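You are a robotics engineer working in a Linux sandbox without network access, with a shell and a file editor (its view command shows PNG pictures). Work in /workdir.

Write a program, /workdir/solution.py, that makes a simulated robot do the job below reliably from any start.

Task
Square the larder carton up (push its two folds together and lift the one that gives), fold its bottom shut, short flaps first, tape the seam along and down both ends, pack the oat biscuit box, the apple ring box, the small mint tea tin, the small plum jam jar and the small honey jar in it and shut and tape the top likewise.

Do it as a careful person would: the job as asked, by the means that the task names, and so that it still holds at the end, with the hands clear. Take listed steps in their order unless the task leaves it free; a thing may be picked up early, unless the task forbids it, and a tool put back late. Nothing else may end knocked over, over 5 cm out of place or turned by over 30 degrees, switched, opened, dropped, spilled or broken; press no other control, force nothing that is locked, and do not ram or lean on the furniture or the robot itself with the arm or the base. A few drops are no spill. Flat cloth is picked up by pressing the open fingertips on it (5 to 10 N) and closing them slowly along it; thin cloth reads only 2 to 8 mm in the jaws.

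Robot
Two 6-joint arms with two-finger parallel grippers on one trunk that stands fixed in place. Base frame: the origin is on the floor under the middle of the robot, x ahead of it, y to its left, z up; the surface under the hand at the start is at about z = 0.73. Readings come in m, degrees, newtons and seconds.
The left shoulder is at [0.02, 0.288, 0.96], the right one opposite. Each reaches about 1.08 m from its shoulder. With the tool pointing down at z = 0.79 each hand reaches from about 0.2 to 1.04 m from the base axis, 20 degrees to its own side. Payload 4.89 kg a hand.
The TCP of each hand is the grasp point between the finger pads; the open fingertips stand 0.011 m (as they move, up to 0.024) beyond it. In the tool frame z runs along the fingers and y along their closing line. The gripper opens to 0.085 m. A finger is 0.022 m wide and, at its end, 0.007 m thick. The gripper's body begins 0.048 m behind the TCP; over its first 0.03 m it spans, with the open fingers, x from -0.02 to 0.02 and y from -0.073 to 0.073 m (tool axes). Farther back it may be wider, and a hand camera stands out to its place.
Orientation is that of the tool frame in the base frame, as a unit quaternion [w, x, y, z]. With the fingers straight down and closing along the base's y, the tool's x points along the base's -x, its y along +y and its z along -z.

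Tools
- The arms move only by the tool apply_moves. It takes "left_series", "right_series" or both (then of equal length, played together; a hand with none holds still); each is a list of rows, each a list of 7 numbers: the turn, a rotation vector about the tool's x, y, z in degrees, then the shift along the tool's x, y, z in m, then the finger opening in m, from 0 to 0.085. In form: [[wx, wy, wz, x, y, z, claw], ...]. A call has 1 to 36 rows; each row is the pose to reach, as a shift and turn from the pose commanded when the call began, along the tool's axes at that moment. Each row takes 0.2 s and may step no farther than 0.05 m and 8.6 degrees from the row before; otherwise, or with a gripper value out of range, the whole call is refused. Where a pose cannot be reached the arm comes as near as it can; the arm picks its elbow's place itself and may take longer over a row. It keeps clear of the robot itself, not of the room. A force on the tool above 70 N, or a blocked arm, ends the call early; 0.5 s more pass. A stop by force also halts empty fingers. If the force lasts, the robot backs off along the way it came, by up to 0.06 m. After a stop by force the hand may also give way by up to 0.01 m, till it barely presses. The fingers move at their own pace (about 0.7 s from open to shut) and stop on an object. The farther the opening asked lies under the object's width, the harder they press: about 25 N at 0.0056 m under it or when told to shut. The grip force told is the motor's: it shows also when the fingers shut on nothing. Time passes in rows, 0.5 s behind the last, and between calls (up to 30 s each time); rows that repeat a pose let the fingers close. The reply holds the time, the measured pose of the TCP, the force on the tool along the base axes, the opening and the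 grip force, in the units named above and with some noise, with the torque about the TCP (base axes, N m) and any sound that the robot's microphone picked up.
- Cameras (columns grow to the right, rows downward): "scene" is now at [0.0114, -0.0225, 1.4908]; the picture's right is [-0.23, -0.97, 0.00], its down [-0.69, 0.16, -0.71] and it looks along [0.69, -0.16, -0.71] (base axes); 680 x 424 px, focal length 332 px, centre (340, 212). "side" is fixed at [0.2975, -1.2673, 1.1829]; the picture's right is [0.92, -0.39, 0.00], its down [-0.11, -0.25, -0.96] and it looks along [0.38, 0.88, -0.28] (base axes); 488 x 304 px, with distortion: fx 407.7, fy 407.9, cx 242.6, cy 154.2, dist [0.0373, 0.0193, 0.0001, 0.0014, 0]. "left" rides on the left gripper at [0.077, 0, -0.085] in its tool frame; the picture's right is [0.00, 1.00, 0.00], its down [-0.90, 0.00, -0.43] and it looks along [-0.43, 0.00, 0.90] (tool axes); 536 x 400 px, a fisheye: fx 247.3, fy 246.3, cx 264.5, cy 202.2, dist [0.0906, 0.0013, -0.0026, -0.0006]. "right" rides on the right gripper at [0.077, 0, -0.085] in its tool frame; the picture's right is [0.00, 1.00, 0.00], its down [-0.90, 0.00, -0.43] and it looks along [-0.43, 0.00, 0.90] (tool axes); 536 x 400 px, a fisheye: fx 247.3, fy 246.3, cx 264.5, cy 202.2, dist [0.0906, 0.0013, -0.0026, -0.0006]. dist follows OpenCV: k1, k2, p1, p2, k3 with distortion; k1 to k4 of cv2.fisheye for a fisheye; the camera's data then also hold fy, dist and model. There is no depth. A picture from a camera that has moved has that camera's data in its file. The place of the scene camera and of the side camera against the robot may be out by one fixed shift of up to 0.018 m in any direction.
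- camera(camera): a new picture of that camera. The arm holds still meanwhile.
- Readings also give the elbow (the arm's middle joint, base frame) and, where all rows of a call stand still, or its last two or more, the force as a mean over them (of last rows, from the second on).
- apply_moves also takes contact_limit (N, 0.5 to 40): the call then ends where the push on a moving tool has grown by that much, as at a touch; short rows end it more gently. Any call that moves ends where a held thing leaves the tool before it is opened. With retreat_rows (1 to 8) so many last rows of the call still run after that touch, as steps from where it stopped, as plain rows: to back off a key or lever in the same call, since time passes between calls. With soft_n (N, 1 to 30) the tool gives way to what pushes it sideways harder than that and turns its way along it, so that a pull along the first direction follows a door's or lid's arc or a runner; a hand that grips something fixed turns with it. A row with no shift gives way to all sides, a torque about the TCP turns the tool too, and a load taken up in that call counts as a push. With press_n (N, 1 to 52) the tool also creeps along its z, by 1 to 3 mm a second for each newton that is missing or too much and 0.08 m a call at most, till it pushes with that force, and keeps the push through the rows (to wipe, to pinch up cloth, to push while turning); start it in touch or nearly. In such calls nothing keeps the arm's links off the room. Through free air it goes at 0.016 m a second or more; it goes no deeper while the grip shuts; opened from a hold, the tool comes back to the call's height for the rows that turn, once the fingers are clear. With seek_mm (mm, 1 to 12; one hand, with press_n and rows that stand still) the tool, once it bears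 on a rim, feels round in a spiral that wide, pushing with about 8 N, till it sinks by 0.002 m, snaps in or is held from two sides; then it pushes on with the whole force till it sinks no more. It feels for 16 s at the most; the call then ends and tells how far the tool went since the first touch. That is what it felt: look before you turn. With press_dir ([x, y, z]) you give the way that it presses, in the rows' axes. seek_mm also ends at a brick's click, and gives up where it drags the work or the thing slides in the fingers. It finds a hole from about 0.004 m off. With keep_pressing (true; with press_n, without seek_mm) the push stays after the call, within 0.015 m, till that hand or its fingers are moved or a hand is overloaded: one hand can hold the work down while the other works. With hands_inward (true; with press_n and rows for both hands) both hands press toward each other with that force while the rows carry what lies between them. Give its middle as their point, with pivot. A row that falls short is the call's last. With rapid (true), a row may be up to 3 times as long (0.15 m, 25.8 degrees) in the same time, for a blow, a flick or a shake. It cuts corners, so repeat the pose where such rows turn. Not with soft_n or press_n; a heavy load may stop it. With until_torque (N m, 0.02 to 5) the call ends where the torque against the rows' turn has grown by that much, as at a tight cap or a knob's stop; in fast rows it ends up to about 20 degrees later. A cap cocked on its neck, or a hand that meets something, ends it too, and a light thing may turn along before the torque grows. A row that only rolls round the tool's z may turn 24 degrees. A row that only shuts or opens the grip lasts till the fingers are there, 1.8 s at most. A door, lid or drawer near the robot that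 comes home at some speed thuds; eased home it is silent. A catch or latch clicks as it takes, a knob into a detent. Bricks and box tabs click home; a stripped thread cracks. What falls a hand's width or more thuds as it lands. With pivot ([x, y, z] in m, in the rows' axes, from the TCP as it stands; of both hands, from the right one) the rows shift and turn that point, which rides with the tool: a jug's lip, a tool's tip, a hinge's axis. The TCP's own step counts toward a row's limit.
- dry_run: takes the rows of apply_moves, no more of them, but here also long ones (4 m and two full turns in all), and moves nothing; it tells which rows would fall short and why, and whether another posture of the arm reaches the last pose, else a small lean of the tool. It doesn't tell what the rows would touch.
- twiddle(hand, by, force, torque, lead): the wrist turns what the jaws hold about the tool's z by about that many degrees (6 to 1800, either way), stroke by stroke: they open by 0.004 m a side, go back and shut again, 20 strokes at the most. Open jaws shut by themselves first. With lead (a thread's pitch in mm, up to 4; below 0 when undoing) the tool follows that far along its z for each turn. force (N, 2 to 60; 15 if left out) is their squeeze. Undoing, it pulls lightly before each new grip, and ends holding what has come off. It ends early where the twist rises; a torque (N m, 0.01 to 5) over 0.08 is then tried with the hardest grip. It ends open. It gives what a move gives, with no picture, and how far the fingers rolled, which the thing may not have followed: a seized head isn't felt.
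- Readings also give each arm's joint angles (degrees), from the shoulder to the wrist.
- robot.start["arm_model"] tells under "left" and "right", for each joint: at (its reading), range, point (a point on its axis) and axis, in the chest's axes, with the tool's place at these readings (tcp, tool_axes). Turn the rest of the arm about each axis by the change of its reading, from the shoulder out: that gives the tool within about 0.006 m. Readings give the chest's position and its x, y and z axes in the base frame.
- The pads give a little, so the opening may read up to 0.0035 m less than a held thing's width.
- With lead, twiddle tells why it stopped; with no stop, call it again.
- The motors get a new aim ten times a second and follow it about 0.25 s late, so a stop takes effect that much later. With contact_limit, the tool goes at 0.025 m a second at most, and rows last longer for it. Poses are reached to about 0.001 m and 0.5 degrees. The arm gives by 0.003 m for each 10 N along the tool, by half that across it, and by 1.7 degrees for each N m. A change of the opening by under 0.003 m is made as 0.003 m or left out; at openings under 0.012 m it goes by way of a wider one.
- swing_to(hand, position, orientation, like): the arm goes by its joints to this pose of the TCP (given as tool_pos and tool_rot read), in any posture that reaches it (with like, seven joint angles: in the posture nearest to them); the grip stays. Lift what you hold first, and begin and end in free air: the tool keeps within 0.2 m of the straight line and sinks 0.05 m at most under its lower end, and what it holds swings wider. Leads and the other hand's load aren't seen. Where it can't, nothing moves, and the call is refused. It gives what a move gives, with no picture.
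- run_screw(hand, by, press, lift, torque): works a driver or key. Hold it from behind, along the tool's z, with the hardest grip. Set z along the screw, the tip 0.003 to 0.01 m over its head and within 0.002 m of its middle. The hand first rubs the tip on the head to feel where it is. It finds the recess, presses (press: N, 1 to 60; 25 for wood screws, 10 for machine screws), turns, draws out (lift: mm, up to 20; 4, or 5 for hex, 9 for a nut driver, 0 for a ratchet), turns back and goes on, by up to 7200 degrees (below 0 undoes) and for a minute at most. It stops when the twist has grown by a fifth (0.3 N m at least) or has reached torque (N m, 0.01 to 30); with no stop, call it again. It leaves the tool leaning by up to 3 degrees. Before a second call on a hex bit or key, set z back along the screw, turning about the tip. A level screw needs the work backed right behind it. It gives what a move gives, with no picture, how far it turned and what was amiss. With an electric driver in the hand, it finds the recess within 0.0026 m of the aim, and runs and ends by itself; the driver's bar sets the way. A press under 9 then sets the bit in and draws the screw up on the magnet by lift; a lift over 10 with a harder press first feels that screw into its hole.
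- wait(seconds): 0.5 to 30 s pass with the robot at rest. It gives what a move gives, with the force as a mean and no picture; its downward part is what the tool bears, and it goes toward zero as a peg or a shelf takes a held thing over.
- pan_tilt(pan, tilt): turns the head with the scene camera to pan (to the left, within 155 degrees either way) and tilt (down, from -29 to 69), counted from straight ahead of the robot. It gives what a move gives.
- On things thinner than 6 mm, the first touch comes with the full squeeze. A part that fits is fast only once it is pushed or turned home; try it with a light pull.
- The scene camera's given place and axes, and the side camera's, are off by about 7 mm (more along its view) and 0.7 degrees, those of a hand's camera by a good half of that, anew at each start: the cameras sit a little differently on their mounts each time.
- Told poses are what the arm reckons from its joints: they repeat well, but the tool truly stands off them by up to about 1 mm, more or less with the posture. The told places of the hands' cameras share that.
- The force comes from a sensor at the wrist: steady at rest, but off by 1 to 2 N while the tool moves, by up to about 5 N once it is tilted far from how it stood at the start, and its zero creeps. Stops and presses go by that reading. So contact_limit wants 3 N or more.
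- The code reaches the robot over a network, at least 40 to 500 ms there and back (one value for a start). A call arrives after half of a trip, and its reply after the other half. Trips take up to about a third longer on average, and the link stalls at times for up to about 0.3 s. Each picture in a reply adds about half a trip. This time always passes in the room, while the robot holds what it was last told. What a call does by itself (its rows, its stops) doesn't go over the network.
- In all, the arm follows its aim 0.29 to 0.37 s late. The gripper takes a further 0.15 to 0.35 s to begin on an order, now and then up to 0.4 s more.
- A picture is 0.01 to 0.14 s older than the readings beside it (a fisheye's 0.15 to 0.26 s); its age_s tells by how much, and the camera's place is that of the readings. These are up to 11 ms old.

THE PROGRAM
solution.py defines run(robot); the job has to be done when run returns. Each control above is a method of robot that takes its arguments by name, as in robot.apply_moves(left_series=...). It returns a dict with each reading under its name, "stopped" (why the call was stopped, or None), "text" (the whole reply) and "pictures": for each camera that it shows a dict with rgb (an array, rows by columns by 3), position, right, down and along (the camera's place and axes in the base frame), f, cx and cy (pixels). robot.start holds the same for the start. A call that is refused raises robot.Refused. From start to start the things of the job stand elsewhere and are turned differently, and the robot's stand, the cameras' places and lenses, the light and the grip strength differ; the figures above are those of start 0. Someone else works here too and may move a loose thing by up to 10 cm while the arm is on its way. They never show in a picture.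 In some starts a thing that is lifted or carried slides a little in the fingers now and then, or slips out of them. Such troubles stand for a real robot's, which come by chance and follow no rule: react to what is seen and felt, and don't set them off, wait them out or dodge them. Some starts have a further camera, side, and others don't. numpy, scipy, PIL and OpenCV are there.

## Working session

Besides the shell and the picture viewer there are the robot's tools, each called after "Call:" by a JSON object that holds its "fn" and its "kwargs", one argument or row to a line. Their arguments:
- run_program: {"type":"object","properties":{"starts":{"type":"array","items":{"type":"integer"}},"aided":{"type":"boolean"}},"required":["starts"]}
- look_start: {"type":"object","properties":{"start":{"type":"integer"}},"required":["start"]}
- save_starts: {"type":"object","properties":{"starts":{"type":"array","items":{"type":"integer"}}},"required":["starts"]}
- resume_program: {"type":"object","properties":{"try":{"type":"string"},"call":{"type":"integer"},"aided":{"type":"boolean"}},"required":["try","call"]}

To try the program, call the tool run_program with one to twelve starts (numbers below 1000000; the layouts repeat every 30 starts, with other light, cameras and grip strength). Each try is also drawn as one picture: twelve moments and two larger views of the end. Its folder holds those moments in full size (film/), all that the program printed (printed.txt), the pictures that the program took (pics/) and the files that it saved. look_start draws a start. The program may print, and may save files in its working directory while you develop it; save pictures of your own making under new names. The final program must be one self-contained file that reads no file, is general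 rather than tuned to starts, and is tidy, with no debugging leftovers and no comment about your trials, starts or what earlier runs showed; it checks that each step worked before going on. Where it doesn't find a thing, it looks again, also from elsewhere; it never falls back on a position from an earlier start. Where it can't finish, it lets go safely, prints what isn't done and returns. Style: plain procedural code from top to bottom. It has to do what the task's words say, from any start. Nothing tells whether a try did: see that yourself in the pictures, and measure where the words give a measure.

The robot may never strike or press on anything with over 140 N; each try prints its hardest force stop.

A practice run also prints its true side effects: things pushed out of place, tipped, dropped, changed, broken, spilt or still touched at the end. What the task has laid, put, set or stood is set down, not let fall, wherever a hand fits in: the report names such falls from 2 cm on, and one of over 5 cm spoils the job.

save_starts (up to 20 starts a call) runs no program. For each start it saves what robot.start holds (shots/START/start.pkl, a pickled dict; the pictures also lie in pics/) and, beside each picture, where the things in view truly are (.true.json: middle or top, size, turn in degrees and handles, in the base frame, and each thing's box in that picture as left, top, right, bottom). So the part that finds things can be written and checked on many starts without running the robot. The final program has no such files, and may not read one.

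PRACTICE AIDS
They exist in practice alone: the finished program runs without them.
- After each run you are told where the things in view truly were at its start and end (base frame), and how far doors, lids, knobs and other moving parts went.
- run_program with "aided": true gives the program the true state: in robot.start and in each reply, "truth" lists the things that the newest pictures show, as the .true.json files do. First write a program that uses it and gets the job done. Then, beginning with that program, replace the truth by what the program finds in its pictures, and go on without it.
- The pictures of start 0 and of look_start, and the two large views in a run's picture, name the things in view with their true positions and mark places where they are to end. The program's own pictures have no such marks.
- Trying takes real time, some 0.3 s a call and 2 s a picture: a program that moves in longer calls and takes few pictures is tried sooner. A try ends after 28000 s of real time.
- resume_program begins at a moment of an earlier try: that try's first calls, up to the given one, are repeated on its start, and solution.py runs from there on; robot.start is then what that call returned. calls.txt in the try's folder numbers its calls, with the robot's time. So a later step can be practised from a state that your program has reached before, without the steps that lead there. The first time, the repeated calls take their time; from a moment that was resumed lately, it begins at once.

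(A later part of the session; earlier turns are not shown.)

Call:
{"fn": "run_program", "kwargs": {
  "starts": [178,150,152,153,154,155,156,157,158,159,160,161]
}}

```text
start 178: the program ran to its end; ended at 1277 s after 372 calls; force stops 0; side effects: none; picture: runs/081_start178/film.png
truly, at the start (base frame, m): larder carton middle [0.706, -0.169, 0.732], turned -30.0 degrees; oat biscuit box middle [0.575, 0.062, 0.761], turned -53.0 degrees; larder carton inside top [0.684, -0.207, 0.808], turned -30.0 degrees; apple ring box middle [0.634, 0.133, 0.765], turned -53.0 degrees; small mint tea tin middle [0.513, 0.145, 0.774], turned -53.0 degrees; small plum jam jar middle [0.449, 0.08, 0.771], turned -53.0 degrees; small honey jar middle [0.507, 0.003, 0.771], turned -53.0 degrees; larder carton back bottom flap middle [0.792, -0.32, 0.741], turned to 0.0 degrees (shut 90.0, open 0.0); larder carton front bottom flap middle [0.662, -0.246, 0.732], turned to 0.0 degrees (shut 90.0, open 0.0); larder carton left bottom flap middle [0.633, -0.225, 0.738], turned to 0.0 degrees (shut 90.0, open 0.0); larder carton right bottom flap middle [0.824, -0.334, 0.734], turned to -0.0 degrees (shut 90.0, open 0.0); larder carton back wall middle [0.836, -0.243, 0.741], turned to 178.0 degrees (shut 90.0, open 0.0); larder carton left wall middle [0.675, -0.151, 0.738], turned to 2.0 degrees (shut 90.0, open 0.0); larder carton right wall middle [0.867, -0.261, 0.734], turned to 2.0 degrees (shut 90.0, open 0.0); larder goods board middle [0.55, 0.095, 0.735], turned -53.0 degrees; larder carton back top flap middle [0.88, -0.166, 0.741], turned to 0.0 degrees (shut 90.0, open 0.0)
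truly, at the end (base frame, m): larder carton middle [0.677, -0.305, 0.782], turned 135.0 degrees; oat biscuit box middle [0.675, -0.236, 0.758], turned 135.0 degrees; larder carton inside top [0.731, -0.25, 0.738], turned 135.0 degrees; apple ring box middle [0.745, -0.314, 0.762], turned -46.0 degrees; small mint tea tin middle [0.756, -0.224, 0.767], turned 46.0 degrees; small plum jam jar middle [0.702, -0.183, 0.768], turned 35.0 degrees; small honey jar middle [0.799, -0.272, 0.768], turned -124.0 degrees
truly, parts that move: larder carton back bottom flap turns from 90 (shut) to 0 (open) degrees: 0 at the start, -6.8 to 90.3 on the way, 90 at the end; larder carton front bottom flap turns from 90 (shut) to 0 (open) degrees: 0 at the start, 0 to 90.3 on the way, 90 at the end; larder carton left bottom flap turns from 90 (shut) to 0 (open) degrees: 0 at the start, 0 to 111.8 on the way, 89.7 at the end; larder carton right bottom flap turns from 90 (shut) to 0 (open) degrees: -0 at the start, -0 to 130.9 on the way, 89.7 at the end; larder carton back wall turns from 90 (shut) to 0 (open) degrees: 178 at the start, 45.2 to 178 on the way, 91 at the end; larder carton left wall turns from 90 (shut) to 0 (open) degrees: 2 at the start, 2 to 134.8 on the way, 89 at the end; larder carton right wall turns from 90 (shut) to 0 (open) degrees: 2 at the start, 2 to 134.8 on the way, 89 at the end; larder carton back top flap turns from 90 (shut) to 0 (open) degrees: 0 at the start, 0 to 90.3 on the way, 90.3 at the end
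The carton is packed and taped shut.

start 150: the program ran to its end; ended at 1571 s after 437 calls; force stops 0; side effects: none; picture: runs/081_start150/film.png
truly, at the start (base frame, m): larder carton middle [0.722, -0.264, 0.732], turned -80.0 degrees; oat biscuit box middle [0.826, 0.016, 0.761], turned -95.0 degrees; larder carton inside top [0.678, -0.271, 0.808], turned -80.0 degrees; apple ring box middle [0.918, 0.03, 0.765], turned -95.0 degrees; small mint tea tin middle [0.835, 0.12, 0.774], turned -95.0 degrees; small plum jam jar middle [0.744, 0.114, 0.771], turned -95.0 degrees; small honey jar middle [0.736, 0.018, 0.771], turned -95.0 degrees; larder carton back bottom flap middle [0.661, -0.427, 0.741], turned to 0.0 degrees (shut 90.0, open 0.0); larder carton front bottom flap middle [0.635, -0.279, 0.732], turned to 0.0 degrees (shut 90.0, open 0.0); larder carton left bottom flap middle [0.632, -0.244, 0.738], turned to 0.0 degrees (shut 90.0, open 0.0); larder carton right bottom flap middle [0.671, -0.461, 0.734], turned to -0.0 degrees (shut 90.0, open 0.0); larder carton back wall middle [0.749, -0.411, 0.741], turned to 178.0 degrees (shut 90.0, open 0.0); larder carton left wall middle [0.716, -0.229, 0.738], turned to 2.0 degrees (shut 90.0, open 0.0); larder carton right wall middle [0.755, -0.446, 0.734], turned to 2.0 degrees (shut 90.0, open 0.0); larder carton back top flap middle [0.836, -0.395, 0.741], turned to 0.0 degrees (shut 90.0, open 0.0); larder carton front top flap middle [0.809, -0.248, 0.732], turned to 0.0 degrees (shut 90.0, open 0.0)
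truly, at the end (base frame, m): larder carton middle [0.806, -0.227, 0.782], turned -45.0 degrees; oat biscuit box middle [0.699, -0.27, 0.758], turned -46.0 degrees; larder carton inside top [0.752, -0.281, 0.738], turned -45.0 degrees; apple ring box middle [0.762, -0.343, 0.762], turned -43.0 degrees; small mint tea tin middle [0.778, -0.261, 0.767], turned -135.0 degrees; small plum jam jar middle [0.725, -0.216, 0.768], turned 12.0 degrees; small honey jar middle [0.821, -0.301, 0.768], turned -169.0 degrees
truly, parts that move: larder carton back bottom flap turns from 90 (shut) to 0 (open) degrees: 0 at the start, -9.1 to 90.3 on the way, 90 at the end; larder carton front bottom flap turns from 90 (shut) to 0 (open) degrees: 0 at the start, 0 to 90.3 on the way, 90 at the end; larder carton left bottom flap turns from 90 (shut) to 0 (open) degrees: 0 at the start, 0 to 116.6 on the way, 89.7 at the end; larder carton right bottom flap turns from 90 (shut) to 0 (open) degrees: -0 at the start, -0 to 122.6 on the way, 89.7 at the end; larder carton back wall turns from 90 (shut) to 0 (open) degrees: 178 at the start, 45 to 178 on the way, 90.3 at the end; larder carton left wall turns from 90 (shut) to 0 (open) degrees: 2 at the start, 2 to 135 on the way, 89.7 at the end; larder carton right wall turns from 90 (shut) to 0 (open) degrees: 2 at the start, 2 to 135 on the way, 89.7 at the end; larder carton back top flap turns from 90 (shut) to 0 (open) degrees: 0 at the start, -4.8 to 90.3 on the way, 90.2 at the end
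tape the bottom: it slipped out of the fingers
pack the apple ring box: the fingers met something on the way to the apple ring box
pack the honey jar: it slipped out of the fingers
The carton is packed and taped shut.

start 152: the program ran to its end; ended at 1436 s after 374 calls; force stops 0; side effects: none; picture: runs/081_start152/film.png
truly, at the start (base frame, m): larder carton middle [0.769, -0.195, 0.732], turned -85.0 degrees; oat biscuit box middle [0.866, 0.141, 0.761], turned 29.0 degrees; larder carton inside top [0.725, -0.199, 0.808], turned -85.0 degrees; apple ring box middle [0.803, 0.21, 0.765], turned 29.0 degrees; small mint tea tin middle [0.774, 0.092, 0.774], turned 29.0 degrees; small plum jam jar middle [0.83, 0.019, 0.771], turned 29.0 degrees; small honey jar middle [0.914, 0.065, 0.771], turned 29.0 degrees; larder carton back bottom flap middle [0.695, -0.352, 0.741], turned to 0.0 degrees (shut 90.0, open 0.0); larder carton right bottom flap middle [0.702, -0.387, 0.734], turned to -0.0 degrees (shut 90.0, open 0.0); larder carton front bottom flap middle [0.681, -0.203, 0.732], turned to 0.0 degrees (shut 90.0, open 0.0); larder goods board middle [0.829, 0.121, 0.735], turned 29.0 degrees; larder carton left bottom flap middle [0.682, -0.167, 0.738], turned to 0.0 degrees (shut 90.0, open 0.0); larder carton back wall middle [0.783, -0.344, 0.741], turned to 178.0 degrees (shut 90.0, open 0.0); larder carton right wall middle [0.786, -0.379, 0.734], turned to 2.0 degrees (shut 90.0, open 0.0); larder carton left wall middle [0.766, -0.16, 0.738], turned to 2.0 degrees (shut 90.0, open 0.0); larder carton back top flap middle [0.872, -0.336, 0.741], turned to 0.0 degrees (shut 90.0, open 0.0)
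truly, at the end (base frame, m): larder carton middle [0.843, -0.213, 0.782], turned -45.0 degrees; oat biscuit box middle [0.737, -0.255, 0.758], turned 136.0 degrees; larder carton inside top [0.789, -0.268, 0.738], turned -45.0 degrees; apple ring box middle [0.804, -0.333, 0.762], turned -46.0 degrees; small mint tea tin middle [0.813, -0.246, 0.767], turned -134.0 degrees; small plum jam jar middle [0.763, -0.201, 0.768], turned 148.0 degrees; small honey jar middle [0.856, -0.291, 0.768], turned -31.0 degrees
truly, parts that move: larder carton back bottom flap turns from 90 (shut) to 0 (open) degrees: 0 at the start, -8.1 to 90.3 on the way, 90 at the end; larder carton right bottom flap turns from 90 (shut) to 0 (open) degrees: -0 at the start, -0 to 114 on the way, 89.7 at the end; larder carton front bottom flap turns from 90 (shut) to 0 (open) degrees: 0 at the start, 0 to 90.3 on the way, 90 at the end; larder carton left bottom flap turns from 90 (shut) to 0 (open) degrees: 0 at the start, 0 to 127.8 on the way, 89.7 at the end; larder carton back wall turns from 90 (shut) to 0 (open) degrees: 178 at the start, 45 to 178 on the way, 90.5 at the end; larder carton right wall turns from 90 (shut) to 0 (open) degrees: 2 at the start, 2 to 135 on the way, 89.5 at the end; larder carton left wall turns from 90 (shut) to 0 (open) degrees: 2 at the start, 2 to 135 on the way, 89.5 at the end; larder carton back top flap turns from 90 (shut) to 0 (open) degrees: 0 at the start, -7.8 to 90.3 on the way, 90.3 at the end
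The carton is packed and taped shut.

start 153: the program ran to its end; ended at 1590 s after 441 calls; force stops 0; side effects: none; picture: runs/081_start153/film.png
truly, at the start (base frame, m): larder carton middle [0.866, -0.16, 0.732], turned -99.0 degrees; oat biscuit box middle [0.899, 0.199, 0.761], turned 124.0 degrees; larder carton inside top [0.822, -0.153, 0.808], turned -99.0 degrees; apple ring box middle [0.836, 0.13, 0.765], turned 124.0 degrees; small mint tea tin middle [0.957, 0.112, 0.774], turned 124.0 degrees; small plum jam jar middle [1.024, 0.174, 0.771], turned 124.0 degrees; small honey jar middle [0.97, 0.254, 0.771], turned 124.0 degrees; larder carton back bottom flap middle [0.754, -0.294, 0.741], turned to 0.0 degrees (shut 90.0, open 0.0); larder carton right bottom flap middle [0.752, -0.329, 0.734], turned to -0.0 degrees (shut 90.0, open 0.0); larder carton back wall middle [0.842, -0.308, 0.741], turned to 178.0 degrees (shut 90.0, open 0.0); larder carton front bottom flap middle [0.778, -0.146, 0.732], turned to 0.0 degrees (shut 90.0, open 0.0); larder carton right wall middle [0.836, -0.343, 0.734], turned to 2.0 degrees (shut 90.0, open 0.0); larder carton left bottom flap middle [0.787, -0.112, 0.738], turned to 0.0 degrees (shut 90.0, open 0.0); larder carton left wall middle [0.871, -0.126, 0.738], turned to 2.0 degrees (shut 90.0, open 0.0); larder carton right top flap middle [0.92, -0.357, 0.734], turned to -0.0 degrees (shut 90.0, open 0.0); larder carton back top flap middle [0.929, -0.323, 0.741], turned to 0.0 degrees (shut 90.0, open 0.0)
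truly, at the end (base frame, m): larder carton middle [0.882, -0.113, 0.782], turned -46.0 degrees; oat biscuit box middle [0.774, -0.153, 0.758], turned -46.0 degrees; larder carton inside top [0.827, -0.166, 0.738], turned -46.0 degrees; apple ring box middle [0.838, -0.23, 0.762], turned 136.0 degrees; small mint tea tin middle [0.855, -0.145, 0.767], turned -136.0 degrees; small plum jam jar middle [0.803, -0.101, 0.768], turned -129.0 degrees; small honey jar middle [0.896, -0.19, 0.768], turned 96.0 degrees
truly, parts that move: larder carton back bottom flap turns from 90 (shut) to 0 (open) degrees: 0 at the start, -6.6 to 90.3 on the way, 90 at the end; larder carton right bottom flap turns from 90 (shut) to 0 (open) degrees: -0 at the start, -0 to 127.4 on the way, 89.7 at the end; larder carton back wall turns from 90 (shut) to 0 (open) degrees: 178 at the start, 45 to 178 on the way, 91 at the end; larder carton front bottom flap turns from 90 (shut) to 0 (open) degrees: 0 at the start, -1.5 to 90.3 on the way, 90 at the end; larder carton right wall turns from 90 (shut) to 0 (open) degrees: 2 at the start, 2 to 135 on the way, 89 at the end; larder carton left bottom flap turns from 90 (shut) to 0 (open) degrees: 0 at the start, 0 to 111.1 on the way, 89.7 at the end; larder carton left wall turns from 90 (shut) to 0 (open) degrees: 2 at the start, 2 to 135 on the way, 89 at the end; larder carton right top flap turns from 90 (shut) to 0 (open) degrees: -0 at the start, -0 to 112 on the way, 90 at the end
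The carton is packed and taped shut.

start 154: the program ran to its end; ended at 1333 s after 382 calls; force stops 0; side effects: none; picture: runs/081_start154/film.png
truly, at the start (base frame, m): larder carton middle [0.662, -0.151, 0.732], turned -100.0 degrees; oat biscuit box middle [0.805, 0.152, 0.761], turned 103.0 degrees; larder carton inside top [0.618, -0.143, 0.808], turned -100.0 degrees; apple ring box middle [0.722, 0.111, 0.765], turned 103.0 degrees; small mint tea tin middle [0.828, 0.05, 0.774], turned 103.0 degrees; small plum jam jar middle [0.912, 0.084, 0.771], turned 103.0 degrees; small honey jar middle [0.891, 0.177, 0.771], turned 103.0 degrees; larder carton back bottom flap middle [0.549, -0.283, 0.741], turned to 0.0 degrees (shut 90.0, open 0.0); larder carton front bottom flap middle [0.575, -0.136, 0.732], turned to 0.0 degrees (shut 90.0, open 0.0); larder carton left bottom flap middle [0.585, -0.102, 0.738], turned to 0.0 degrees (shut 90.0, open 0.0); larder carton back wall middle [0.637, -0.299, 0.741], turned to 178.0 degrees (shut 90.0, open 0.0); larder carton right bottom flap middle [0.547, -0.319, 0.734], turned to -0.0 degrees (shut 90.0, open 0.0); larder carton left wall middle [0.668, -0.116, 0.738], turned to 2.0 degrees (shut 90.0, open 0.0); larder carton back top flap middle [0.724, -0.314, 0.741], turned to 0.0 degrees (shut 90.0, open 0.0); larder carton front top flap middle [0.75, -0.166, 0.732], turned to 0.0 degrees (shut 90.0, open 0.0); larder carton left top flap middle [0.752, -0.131, 0.738], turned to 0.0 degrees (shut 90.0, open 0.0)
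truly, at the end (base frame, m): larder carton middle [0.696, -0.123, 0.782], turned -45.0 degrees; oat biscuit box middle [0.59, -0.162, 0.758], turned 134.0 degrees; larder carton inside top [0.641, -0.178, 0.738], turned -45.0 degrees; apple ring box middle [0.657, -0.243, 0.762], turned -47.0 degrees; small mint tea tin middle [0.669, -0.153, 0.767], turned -46.0 degrees; small plum jam jar middle [0.615, -0.111, 0.768], turned -151.0 degrees; small honey jar middle [0.712, -0.203, 0.768], turned 11.0 degrees
truly, parts that move: larder carton back bottom flap turns from 90 (shut) to 0 (open) degrees: 0 at the start, -7.5 to 90.3 on the way, 90 at the end; larder carton front bottom flap turns from 90 (shut) to 0 (open) degrees: 0 at the start, -0.4 to 90.3 on the way, 90 at the end; larder carton left bottom flap turns from 90 (shut) to 0 (open) degrees: 0 at the start, 0 to 130.6 on the way, 89.7 at the end; larder carton back wall turns from 90 (shut) to 0 (open) degrees: 178 at the start, 45.2 to 178 on the way, 90.7 at the end; larder carton right bottom flap turns from 90 (shut) to 0 (open) degrees: -0 at the start, -0 to 113.2 on the way, 89.7 at the end; larder carton left wall turns from 90 (shut) to 0 (open) degrees: 2 at the start, 2 to 134.8 on the way, 89.3 at the end; larder carton back top flap turns from 90 (shut) to 0 (open) degrees: 0 at the start, -7.1 to 90.3 on the way, 90.2 at the end; larder carton front top flap turns from 90 (shut) to 0 (open) degrees: 0 at the start, 0 to 90.3 on the way, 90.3 at the end
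The carton is packed and taped shut.

start 155: the program ran to its end; ended at 1557 s after 413 calls; force stops 0; side effects: none; picture: runs/081_start155/film.png
truly, at the start (base frame, m): oat biscuit box middle [0.875, 0.082, 0.761], turned 170.0 degrees; larder carton inside top [0.745, -0.235, 0.808], turned -90.0 degrees; apple ring box middle [0.881, -0.01, 0.765], turned 170.0 degrees; small mint tea tin middle [0.977, 0.064, 0.774], turned 170.0 degrees; small plum jam jar middle [0.979, 0.156, 0.771], turned 170.0 degrees; small honey jar middle [0.884, 0.172, 0.771], turned 170.0 degrees; larder carton back bottom flap middle [0.701, -0.385, 0.741], turned to 0.0 degrees (shut 90.0, open 0.0); larder carton right bottom flap middle [0.705, -0.42, 0.734], turned to -0.0 degrees (shut 90.0, open 0.0); larder carton back wall middle [0.79, -0.385, 0.741], turned to 178.0 degrees (shut 90.0, open 0.0); larder carton right wall middle [0.79, -0.42, 0.734], turned to 2.0 degrees (shut 90.0, open 0.0); larder carton front bottom flap middle [0.701, -0.235, 0.732], turned to 0.0 degrees (shut 90.0, open 0.0); larder carton back top flap middle [0.879, -0.385, 0.741], turned to 0.0 degrees (shut 90.0, open 0.0); larder carton left bottom flap middle [0.705, -0.2, 0.738], turned to 0.0 degrees (shut 90.0, open 0.0); larder carton left wall middle [0.79, -0.2, 0.738], turned to 2.0 degrees (shut 90.0, open 0.0); blue tape gun middle [0.825, -0.635, 0.759], turned 0.0 degrees; larder carton front top flap middle [0.879, -0.235, 0.732], turned to 0.0 degrees (shut 90.0, open 0.0)
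truly, at the end (base frame, m): larder carton middle [0.833, -0.224, 0.782], turned -45.0 degrees; oat biscuit box middle [0.727, -0.264, 0.758], turned -46.0 degrees; larder carton inside top [0.779, -0.278, 0.738], turned -45.0 degrees; apple ring box middle [0.792, -0.341, 0.762], turned 133.0 degrees; small mint tea tin middle [0.804, -0.254, 0.767], turned 45.0 degrees; small plum jam jar middle [0.752, -0.21, 0.768], turned -80.0 degrees; small honey jar middle [0.846, -0.304, 0.768], turned 101.0 degrees
truly, parts that move: larder carton back bottom flap turns from 90 (shut) to 0 (open) degrees: 0 at the start, -8.1 to 90.3 on the way, 90 at the end; larder carton right bottom flap turns from 90 (shut) to 0 (open) degrees: -0 at the start, -0 to 118.6 on the way, 89.7 at the end; larder carton back wall turns from 90 (shut) to 0 (open) degrees: 178 at the start, 45.1 to 178 on the way, 90.3 at the end; larder carton right wall turns from 90 (shut) to 0 (open) degrees: 2 at the start, 2 to 134.9 on the way, 89.7 at the end; larder carton front bottom flap turns from 90 (shut) to 0 (open) degrees: 0 at the start, 0 to 90.3 on the way, 90 at the end; larder carton back top flap turns from 90 (shut) to 0 (open) degrees: 0 at the start, -7.7 to 90.3 on the way, 90.2 at the end; larder carton left bottom flap turns from 90 (shut) to 0 (open) degrees: 0 at the start, 0 to 119.2 on the way, 89.7 at the end; larder carton left wall turns from 90 (shut) to 0 (open) degrees: 2 at the start, 2 to 134.9 on the way, 89.7 at the end
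The carton is packed and taped shut.

start 156: the program ran to its end; ended at 1835 s after 503 calls; force stops 0; side effects: none; picture: runs/081_start156/film.png
truly, at the start (base frame, m): larder carton middle [0.74, -0.135, 0.732], turned -90.0 degrees; oat biscuit box middle [0.851, 0.246, 0.761], turned 142.0 degrees; larder carton inside top [0.695, -0.135, 0.808], turned -90.0 degrees; apple ring box middle [0.813, 0.161, 0.765], turned 142.0 degrees; small mint tea tin middle [0.933, 0.182, 0.774], turned 142.0 degrees; small plum jam jar middle [0.977, 0.262, 0.771], turned 142.0 degrees; small honey jar middle [0.901, 0.321, 0.771], turned 142.0 degrees; larder carton left bottom flap middle [0.655, -0.1, 0.738], turned to 0.0 degrees (shut 90.0, open 0.0); larder carton front bottom flap middle [0.651, -0.135, 0.732], turned to 0.0 degrees (shut 90.0, open 0.0); larder carton back bottom flap middle [0.651, -0.285, 0.741], turned to 0.0 degrees (shut 90.0, open 0.0); larder carton right bottom flap middle [0.655, -0.32, 0.734], turned to -0.0 degrees (shut 90.0, open 0.0); larder carton left wall middle [0.74, -0.1, 0.738], turned to 2.0 degrees (shut 90.0, open 0.0); larder carton back wall middle [0.74, -0.285, 0.741], turned to 178.0 degrees (shut 90.0, open 0.0); larder goods board middle [0.884, 0.22, 0.735], turned 142.0 degrees; larder carton right wall middle [0.74, -0.32, 0.734], turned to 2.0 degrees (shut 90.0, open 0.0)
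truly, at the end (base frame, m): larder carton middle [0.783, -0.103, 0.782], turned -44.0 degrees; oat biscuit box middle [0.676, -0.145, 0.758], turned -44.0 degrees; larder carton inside top [0.73, -0.158, 0.738], turned -44.0 degrees; apple ring box middle [0.743, -0.22, 0.762], turned 136.0 degrees; small mint tea tin middle [0.756, -0.134, 0.767], turned -44.0 degrees; small plum jam jar middle [0.703, -0.092, 0.768], turned -122.0 degrees; small honey jar middle [0.799, -0.181, 0.768], turned 57.0 degrees
truly, parts that move: larder carton left bottom flap turns from 90 (shut) to 0 (open) degrees: 0 at the start, 0 to 116.2 on the way, 89.7 at the end; larder carton front bottom flap turns from 90 (shut) to 0 (open) degrees: 0 at the start, 0 to 90.3 on the way, 90 at the end; larder carton back bottom flap turns from 90 (shut) to 0 (open) degrees: 0 at the start, -7.8 to 90.3 on the way, 90 at the end; larder carton right bottom flap turns from 90 (shut) to 0 (open) degrees: -0 at the start, -0 to 122 on the way, 89.7 at the end; larder carton left wall turns from 90 (shut) to 0 (open) degrees: 2 at the start, 2 to 135 on the way, 89.5 at the end; larder carton back wall turns from 90 (shut) to 0 (open) degrees: 178 at the start, 45 to 178 on the way, 90.5 at the end; larder carton right wall turns from 90 (shut) to 0 (open) degrees: 2 at the start, 2 to 135 on the way, 89.5 at the end; larder carton front top flap turns from 90 (shut) to 0 (open) degrees: 0 at the start, 0 to 90.3 on the way, 90.3 at the end
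pack the plum jam jar: it slipped out of the fingers
tape the top: it slipped out of the fingers
The carton is packed and taped shut.

start 157: the program ran to its end; ended at 1268 s after 291 calls; force stops 0; side effects: lp oats broken; picture: runs/081_start157/film.png
truly, at the start (base frame, m): oat biscuit box middle [0.87, 0.003, 0.761], turned 1.0 degrees; larder carton inside top [0.818, -0.302, 0.808], turned -95.0 degrees; apple ring box middle [0.847, 0.093, 0.765], turned 1.0 degrees; small mint tea tin middle [0.766, 0.002, 0.774], turned 1.0 degrees; small plum jam jar middle [0.781, -0.088, 0.771], turned 1.0 degrees; small honey jar middle [0.877, -0.087, 0.771], turned 1.0 degrees; larder carton front bottom flap middle [0.774, -0.298, 0.732], turned to 0.0 degrees (shut 90.0, open 0.0); larder carton back bottom flap middle [0.76, -0.447, 0.741], turned to 0.0 degrees (shut 90.0, open 0.0); larder carton left bottom flap middle [0.781, -0.263, 0.738], turned to 0.0 degrees (shut 90.0, open 0.0); larder carton right bottom flap middle [0.761, -0.482, 0.734], turned to -0.0 degrees (shut 90.0, open 0.0); larder carton back wall middle [0.848, -0.455, 0.741], turned to 178.0 degrees (shut 90.0, open 0.0); larder carton left wall middle [0.866, -0.271, 0.738], turned to 2.0 degrees (shut 90.0, open 0.0); larder carton right wall middle [0.845, -0.49, 0.734], turned to 2.0 degrees (shut 90.0, open 0.0); larder goods board middle [0.828, 0.003, 0.735], turned 1.0 degrees
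truly, at the end (base frame, m): larder carton middle [0.934, -0.255, 0.782], turned -50.0 degrees; oat biscuit box middle [0.837, -0.57, 0.751], turned -3.0 degrees; larder carton inside top [0.875, -0.304, 0.738], turned -50.0 degrees; apple ring box middle [0.847, 0.093, 0.765], turned 1.0 degrees; small mint tea tin middle [0.799, -0.461, 0.764], turned -1.0 degrees; small plum jam jar middle [0.781, -0.088, 0.771], turned 1.0 degrees; small honey jar middle [0.938, -0.56, 0.761], turned -44.0 degrees
truly, parts that move: larder carton front bottom flap turns from 90 (shut) to 0 (open) degrees: 0 at the start, -1.5 to 90.3 on the way, 90.2 at the end; larder carton back bottom flap turns from 90 (shut) to 0 (open) degrees: 0 at the start, -7.7 to 90.3 on the way, 90.1 at the end; larder carton left bottom flap turns from 90 (shut) to 0 (open) degrees: 0 at the start, 0 to 119 on the way, 89.9 at the end; larder carton right bottom flap turns from 90 (shut) to 0 (open) degrees: -0 at the start, -0 to 114.8 on the way, 89.9 at the end; larder carton back wall turns from 90 (shut) to 0 (open) degrees: 178 at the start, 45 to 178 on the way, 90.1 at the end; larder carton left wall turns from 90 (shut) to 0 (open) degrees: 2 at the start, 2 to 135 on the way, 89.9 at the end; larder carton right wall turns from 90 (shut) to 0 (open) degrees: 2 at the start, 2 to 135 on the way, 89.9 at the end; larder carton back top flap turns from 90 (shut) to 0 (open) degrees: 0 at the start, -7.5 to 4.6 on the way, 0.1 at the end
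pack the oat biscuit box: the fingers met something on the way to the oat biscuit box
pack the oat biscuit box: the oat biscuit box is not in the jaws
pack the oat biscuit box: the oat biscuit box is not in the jaws
pack the oat biscuit box: the oat biscuit box is not in the jaws
pack the oat biscuit box: the oat biscuit box is not in the jaws
pack the oat biscuit box: the oat biscuit box is not in the jaws
Not done: pack the oat biscuit box; pack the apple ring box; pack the mint tea tin; pack the plum jam jar; pack the honey jar; fold the top shut; tape the top

start 158: the program ran to its end; ended at 1586 s after 413 calls; force stops 0; side effects: none; picture: runs/081_start158/film.png
truly, at the start (base frame, m): oat biscuit box middle [0.852, 0.181, 0.761], turned 98.0 degrees; larder carton inside top [0.797, -0.162, 0.808], turned -109.0 degrees; apple ring box middle [0.766, 0.147, 0.765], turned 98.0 degrees; small mint tea tin middle [0.867, 0.078, 0.774], turned 98.0 degrees; small plum jam jar middle [0.954, 0.104, 0.771], turned 98.0 degrees; small honey jar middle [0.941, 0.199, 0.771], turned 98.0 degrees; larder carton back bottom flap middle [0.706, -0.289, 0.741], turned to 0.0 degrees (shut 90.0, open 0.0); larder carton right bottom flap middle [0.698, -0.323, 0.734], turned to -0.0 degrees (shut 90.0, open 0.0); larder carton back wall middle [0.79, -0.318, 0.741], turned to 178.0 degrees (shut 90.0, open 0.0); larder carton right wall middle [0.778, -0.351, 0.734], turned to 2.0 degrees (shut 90.0, open 0.0); larder carton front bottom flap middle [0.755, -0.147, 0.732], turned to 0.0 degrees (shut 90.0, open 0.0); larder carton left bottom flap middle [0.771, -0.115, 0.738], turned to 0.0 degrees (shut 90.0, open 0.0); larder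 carton back top flap middle [0.873, -0.347, 0.741], turned to 0.0 degrees (shut 90.0, open 0.0); larder carton right top flap middle [0.858, -0.379, 0.734], turned to -0.0 degrees (shut 90.0, open 0.0); larder carton left wall middle [0.851, -0.143, 0.738], turned to 2.0 degrees (shut 90.0, open 0.0)
truly, at the end (base frame, m): larder carton middle [0.832, -0.172, 0.782], turned -45.0 degrees; oat biscuit box middle [0.723, -0.212, 0.758], turned -44.0 degrees; larder carton inside top [0.778, -0.226, 0.738], turned -45.0 degrees; apple ring box middle [0.793, -0.289, 0.762], turned -45.0 degrees; small mint tea tin middle [0.802, -0.201, 0.767], turned 46.0 degrees; small plum jam jar middle [0.749, -0.159, 0.768], turned -142.0 degrees; small honey jar middle [0.85, -0.248, 0.768], turned 38.0 degrees
truly, parts that move: larder carton back bottom flap turns from 90 (shut) to 0 (open) degrees: 0 at the start, -6.2 to 90.3 on the way, 90 at the end; larder carton right bottom flap turns from 90 (shut) to 0 (open) degrees: -0 at the start, -0 to 120.8 on the way, 89.7 at the end; larder carton back wall turns from 90 (shut) to 0 (open) degrees: 178 at the start, 45.3 to 178 on the way, 90.6 at the end; larder carton right wall turns from 90 (shut) to 0 (open) degrees: 2 at the start, 2 to 134.7 on the way, 89.4 at the end; larder carton front bottom flap turns from 90 (shut) to 0 (open) degrees: 0 at the start, 0 to 90.3 on the way, 90 at the end; larder carton left bottom flap turns from 90 (shut) to 0 (open) degrees: 0 at the start, 0 to 118.3 on the way, 89.7 at the end; larder carton back top flap turns from 90 (shut) to 0 (open) degrees: 0 at the start, -5.2 to 90.3 on the way, 90.3 at the end; larder carton right top flap turns from 90 (shut) to 0 (open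) degrees: -0 at the start, -0 to 112.3 on the way, 90 at the end
The carton is packed and taped shut.

start 159: the program ran to its end; ended at 1562 s after 411 calls; force stops 0; side effects: none; picture: runs/081_start159/film.png
truly, at the start (base frame, m): larder carton middle [0.749, -0.113, 0.732], turned -57.0 degrees; oat biscuit box middle [0.817, 0.235, 0.761], turned 94.0 degrees; larder carton inside top [0.711, -0.137, 0.808], turned -57.0 degrees; apple ring box middle [0.728, 0.207, 0.765], turned 94.0 degrees; small mint tea tin middle [0.824, 0.131, 0.774], turned 94.0 degrees; small plum jam jar middle [0.912, 0.152, 0.771], turned 94.0 degrees; small honey jar middle [0.906, 0.247, 0.771], turned 94.0 degrees; larder goods board middle [0.819, 0.193, 0.735], turned 94.0 degrees; larder carton left bottom flap middle [0.658, -0.129, 0.738], turned to 0.0 degrees (shut 90.0, open 0.0); larder carton front bottom flap middle [0.674, -0.161, 0.732], turned to 0.0 degrees (shut 90.0, open 0.0); larder carton left wall middle [0.73, -0.083, 0.738], turned to 2.0 degrees (shut 90.0, open 0.0); larder carton back bottom flap middle [0.755, -0.287, 0.741], turned to 0.0 degrees (shut 90.0, open 0.0); larder carton right bottom flap middle [0.777, -0.315, 0.734], turned to -0.0 degrees (shut 90.0, open 0.0); larder carton left top flap middle [0.801, -0.038, 0.738], turned to 0.0 degrees (shut 90.0, open 0.0); larder carton back wall middle [0.829, -0.239, 0.741], turned to 178.0 degrees (shut 90.0, open 0.0); larder carton front top flap middle [0.824, -0.065, 0.732], turned to 0.0 degrees (shut 90.0, open 0.0)
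truly, at the end (base frame, m): larder carton middle [0.792, -0.136, 0.782], turned -45.0 degrees; oat biscuit box middle [0.687, -0.179, 0.758], turned 136.0 degrees; larder carton inside top [0.738, -0.19, 0.738], turned -45.0 degrees; apple ring box middle [0.751, -0.255, 0.762], turned -44.0 degrees; small mint tea tin middle [0.766, -0.171, 0.767], turned 46.0 degrees; small plum jam jar middle [0.713, -0.128, 0.768], turned -145.0 degrees; small honey jar middle [0.806, -0.217, 0.768], turned 39.0 degrees
truly, parts that move: larder carton left bottom flap turns from 90 (shut) to 0 (open) degrees: 0 at the start, 0 to 133.6 on the way, 89.7 at the end; larder carton front bottom flap turns from 90 (shut) to 0 (open) degrees: 0 at the start, 0 to 90.3 on the way, 90 at the end; larder carton left wall turns from 90 (shut) to 0 (open) degrees: 2 at the start, 2 to 135 on the way, 89 at the end; larder carton back bottom flap turns from 90 (shut) to 0 (open) degrees: 0 at the start, -4.9 to 90.3 on the way, 90 at the end; larder carton right bottom flap turns from 90 (shut) to 0 (open) degrees: -0 at the start, -0 to 112 on the way, 89.7 at the end; larder carton left top flap turns from 90 (shut) to 0 (open) degrees: 0 at the start, 0 to 111.2 on the way, 90 at the end; larder carton back wall turns from 90 (shut) to 0 (open) degrees: 178 at the start, 45 to 178 on the way, 91 at the end; larder carton front top flap turns from 90 (shut) to 0 (open) degrees: 0 at the start, -0.4 to 90.3 on the way, 90.3 at the end
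The carton is packed and taped shut.

start 160: the program ran to its end; ended at 1590 s after 412 calls; force stops 0; side effects: none; picture: runs/081_start160/film.png
truly, at the start (base frame, m): larder carton middle [0.841, -0.201, 0.732], turned -71.0 degrees; oat biscuit box middle [0.931, 0.129, 0.761], turned 13.0 degrees; larder carton inside top [0.799, -0.216, 0.808], turned -71.0 degrees; apple ring box middle [0.888, 0.211, 0.765], turned 13.0 degrees; small mint tea tin middle [0.83, 0.104, 0.774], turned 13.0 degrees; small plum jam jar middle [0.864, 0.02, 0.771], turned 13.0 degrees; small honey jar middle [0.958, 0.042, 0.771], turned 13.0 degrees; larder carton left bottom flap middle [0.749, -0.195, 0.738], turned to 0.0 degrees (shut 90.0, open 0.0); larder carton front bottom flap middle [0.757, -0.23, 0.732], turned to 0.0 degrees (shut 90.0, open 0.0); larder goods board middle [0.89, 0.119, 0.735], turned 13.0 degrees; larder carton left wall middle [0.83, -0.168, 0.738], turned to 2.0 degrees (shut 90.0, open 0.0); larder carton back bottom flap middle [0.805, -0.372, 0.741], turned to 0.0 degrees (shut 90.0, open 0.0)
truly, at the end (base frame, m): larder carton middle [0.833, -0.205, 0.782], turned -45.0 degrees; oat biscuit box middle [0.723, -0.245, 0.758], turned 135.0 degrees; larder carton inside top [0.779, -0.259, 0.738], turned -45.0 degrees; apple ring box middle [0.793, -0.323, 0.762], turned -46.0 degrees; small mint tea tin middle [0.804, -0.232, 0.767], turned -45.0 degrees; small plum jam jar middle [0.756, -0.185, 0.768], turned 133.0 degrees; small honey jar middle [0.848, -0.287, 0.768], turned -48.0 degrees
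truly, parts that move: larder carton left bottom flap turns from 90 (shut) to 0 (open) degrees: 0 at the start, 0 to 131.9 on the way, 89.7 at the end; larder carton front bottom flap turns from 90 (shut) to 0 (open) degrees: 0 at the start, 0 to 90.3 on the way, 90 at the end; larder carton left wall turns from 90 (shut) to 0 (open) degrees: 2 at the start, 2 to 135 on the way, 89.8 at the end; larder carton back bottom flap turns from 90 (shut) to 0 (open) degrees: 0 at the start, -5.3 to 90.3 on the way, 90 at the end; larder carton back wall turns from 90 (shut) to 0 (open) degrees: 178 at the start, 45 to 178 on the way, 90.2 at the end; larder carton back top flap turns from 90 (shut) to 0 (open) degrees: 0 at the start, -4.5 to 90.3 on the way, 90.2 at the end; larder carton front top flap turns from 90 (shut) to 0 (open) degrees: 0 at the start, -0.6 to 90.3 on the way, 90.3 at the end; larder carton right wall turns from 90 (shut) to 0 (open) degrees: 2 at the start, 2 to 135 on the way, 89.8 at the end
The carton is packed and taped shut.

start 161: the program ran to its end; ended at 1384 s after 370 calls; force stops 0; side effects: none; picture: runs/081_start161/film.png
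truly, at the start (base frame, m): oat biscuit box middle [0.791, -0.007, 0.761], turned -116.0 degrees; larder carton inside top [0.742, -0.254, 0.808], turned -96.0 degrees; apple ring box middle [0.882, -0.027, 0.765], turned -116.0 degrees; small mint tea tin middle [0.837, 0.086, 0.774], turned -116.0 degrees; small plum jam jar middle [0.751, 0.114, 0.771], turned -116.0 degrees; small honey jar middle [0.708, 0.028, 0.771], turned -116.0 degrees; larder carton back bottom flap middle [0.682, -0.398, 0.741], turned to 0.0 degrees (shut 90.0, open 0.0); larder carton right bottom flap middle [0.682, -0.434, 0.734], turned to -0.0 degrees (shut 90.0, open 0.0); larder carton back wall middle [0.77, -0.408, 0.741], turned to 178.0 degrees (shut 90.0, open 0.0); larder carton front bottom flap middle [0.698, -0.249, 0.732], turned to 0.0 degrees (shut 90.0, open 0.0); larder carton right wall middle [0.766, -0.443, 0.734], turned to 2.0 degrees (shut 90.0, open 0.0); larder carton left bottom flap middle [0.706, -0.215, 0.738], turned to 0.0 degrees (shut 90.0, open 0.0); larder carton left wall middle [0.791, -0.224, 0.738], turned to 2.0 degrees (shut 90.0, open 0.0); larder carton back top flap middle [0.859, -0.418, 0.741], turned to 0.0 degrees (shut 90.0, open 0.0); larder carton right top flap middle [0.851, -0.452, 0.734], turned to -0.0 degrees (shut 90.0, open 0.0); larder carton front top flap middle [0.875, -0.269, 0.732], turned to 0.0 degrees (shut 90.0, open 0.0)
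truly, at the end (base frame, m): larder carton middle [0.792, -0.253, 0.782], turned -45.0 degrees; oat biscuit box middle [0.681, -0.291, 0.758], turned -44.0 degrees; larder carton inside top [0.738, -0.307, 0.738], turned -45.0 degrees; apple ring box middle [0.754, -0.371, 0.762], turned 134.0 degrees; small mint tea tin middle [0.762, -0.28, 0.767], turned 136.0 degrees; small plum jam jar middle [0.708, -0.238, 0.768], turned -10.0 degrees; small honey jar middle [0.81, -0.331, 0.768], turned 169.0 degrees
truly, parts that move: larder carton back bottom flap turns from 90 (shut) to 0 (open) degrees: 0 at the start, -7.3 to 90.3 on the way, 90 at the end; larder carton right bottom flap turns from 90 (shut) to 0 (open) degrees: -0 at the start, -0 to 112.5 on the way, 89.7 at the end; larder carton back wall turns from 90 (shut) to 0 (open) degrees: 178 at the start, 45 to 178 on the way, 90.2 at the end; larder carton front bottom flap turns from 90 (shut) to 0 (open) degrees: 0 at the start, 0 to 90.3 on the way, 90 at the end; larder carton right wall turns from 90 (shut) to 0 (open) degrees: 2 at the start, 2 to 135 on the way, 89.8 at the end; larder carton left bottom flap turns from 90 (shut) to 0 (open) degrees: 0 at the start, 0 to 133.6 on the way, 89.7 at the end; larder carton left wall turns from 90 (shut) to 0 (open) degrees: 2 at the start, 2 to 135 on the way, 89.8 at the end; larder carton back top flap turns from 90 (shut) to 0 (open) degrees: 0 at the start, -8 to 90.3 on the way, 90.2 at the end
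The carton is packed and taped shut.
```

```bash
cd /workdir && cp -r src src_081 && ls runs/081_start157 runs/081_start157/pics | head -120 && tail -n 110 runs/081_start157/calls.txt | cut -c1-220
```

```text
runs/081_start157:
calls.txt
film
film.png
pics
printed.txt
solution.py

runs/081_start157/pics:
000_left.json
000_left.png
000_right.json
000_right.png
000_scene.json
000_scene.png
000_side.json
000_side.png
004_scene.json
004_scene.png
007_right.json
007_right.png
010_right.json
010_right.png
014_right.json
014_right.png
017_scene.json
017_scene.png
018_scene.json
018_scene.png
021_right.json
021_right.png
058_right.json
058_right.png
061_right.json
061_right.png
077_right.json
077_right.png
079_right.json
079_right.png
093_right.json
093_right.png
119_right.json
119_right.png
121_right.json
121_right.png
129_right.json
129_right.png
131_right.json
131_right.png
139_right.json
139_right.png
141_left.json
141_left.png
175_right.json
175_right.png
184_right.json
184_right.png
185_right.json
185_right.png
187_right.json
187_right.png
201_right.json
201_right.png
203_right.json
203_right.png
216_right.json
216_right.png
218_right.json
218_right.png
221_right.json
221_right.png
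223_right.json
223_right.png
226_right.json
226_right.png
232_right.json
232_right.png
234_right.json
234_right.png
237_scene.json
237_scene.png
239_right.json
239_right.png
249_right.json
249_right.png
252_scene.json
252_scene.png
254_right.json
254_right.png
264_right.json
264_right.png
267_scene.json
267_scene.png
268_scene.json
268_scene.png
270_right.json
270_right.png
280_right.json
280_right.png
283_right.json
283_right.png
291_right.json
291_right.png
293_right.json
293_right.png
296_right.json
296_right.png
304_right.json
304_right.png
306_right.json
306_right.png
309_right.json
309_right.png
318_right.json
318_right.png
320_right.json
320_right.png
323_right.json
323_right.png
331_right.json
182 736.0 s apply_moves
183 736.3 s camera
184 738.3 s apply_moves
185 740.3 s apply_moves
186 742.0 s apply_moves
187 749.4 s apply_moves
188 755.1 s apply_moves
189 755.4 s camera
190 760.7 s apply_moves
191 761.0 s camera
192 795.3 s apply_moves
193 795.5 s camera
194 805.0 s apply_moves
195 805.2 s camera
196 807.2 s apply_moves
197 809.5 s apply_moves
198 812.2 s apply_moves
199 814.3 s apply_moves
200 819.8 s apply_moves
201 824.3 s apply_moves
202 826.5 s apply_moves
203 828.5 s apply_moves
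204 834.7 s apply_moves
205 835.0 s camera
206 871.3 s apply_moves
207 871.6 s camera
208 882.0 s apply_moves
209 882.3 s camera
210 884.3 s apply_moves
211 886.6 s apply_moves
212 889.3 s apply_moves
213 891.4 s apply_moves
214 897.0 s apply_moves
215 901.3 s apply_moves
216 903.4 s apply_moves
217 905.6 s apply_moves
218 911.5 s apply_moves
219 911.7 s camera
220 935.6 s apply_moves
221 935.9 s camera
222 937.4 s camera
223 945.4 s apply_moves
224 945.7 s camera
225 947.6 s apply_moves
226 949.9 s apply_moves
227 952.6 s apply_moves
228 954.7 s apply_moves
229 961.1 s apply_moves
230 965.1 s apply_moves
231 967.1 s apply_moves
232 969.2 s apply_moves
233 977.0 s apply_moves
234 977.3 s camera
235 1008.8 s apply_moves
236 1009.1 s camera
237 1011.0 s apply_moves
238 1013.3 s apply_moves
239 1015.7 s apply_moves
240 1018.0 s apply_moves
241 1019.7 s apply_moves
242 1025.2 s apply_moves
243 1031.0 s apply_moves
244 1031.3 s camera
245 1036.1 s apply_moves
246 1036.3 s camera
247 1068.4 s apply_moves
248 1068.7 s camera
249 1070.6 s apply_moves
250 1072.9 s apply_moves
251 1075.0 s apply_moves
252 1077.3 s apply_moves
253 1079.0 s apply_moves
254 1084.6 s apply_moves
255 1090.3 s apply_moves
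256 1090.6 s camera
257 1095.4 s apply_moves
258 1095.7 s camera
259 1130.3 s apply_moves
260 1130.7 s camera
261 1132.7 s apply_moves
262 1135.0 s apply_moves
263 1137.3 s apply_moves
264 1139.0 s apply_moves
265 1141.3 s apply_moves
266 1143.0 s apply_moves
267 1148.5 s apply_moves
268 1154.2 s apply_moves
269 1154.5 s camera
270 1159.4 s apply_moves
271 1159.6 s camera
272 1194.6 s apply_moves
273 1194.9 s camera
274 1196.8 s apply_moves
275 1199.1 s apply_moves
276 1201.2 s apply_moves
277 1203.3 s apply_moves
278 1205.0 s apply_moves
279 1210.6 s apply_moves
280 1216.3 s apply_moves
281 1216.6 s camera
282 1221.3 s apply_moves
283 1221.6 s camera
284 1251.5 s apply_moves
285 1251.8 s camera
286 1253.7 s apply_moves
287 1256.0 s apply_moves
288 1258.1 s apply_moves
289 1260.3 s apply_moves
290 1262.0 s apply_moves
291 1267.6 s apply_moves
```

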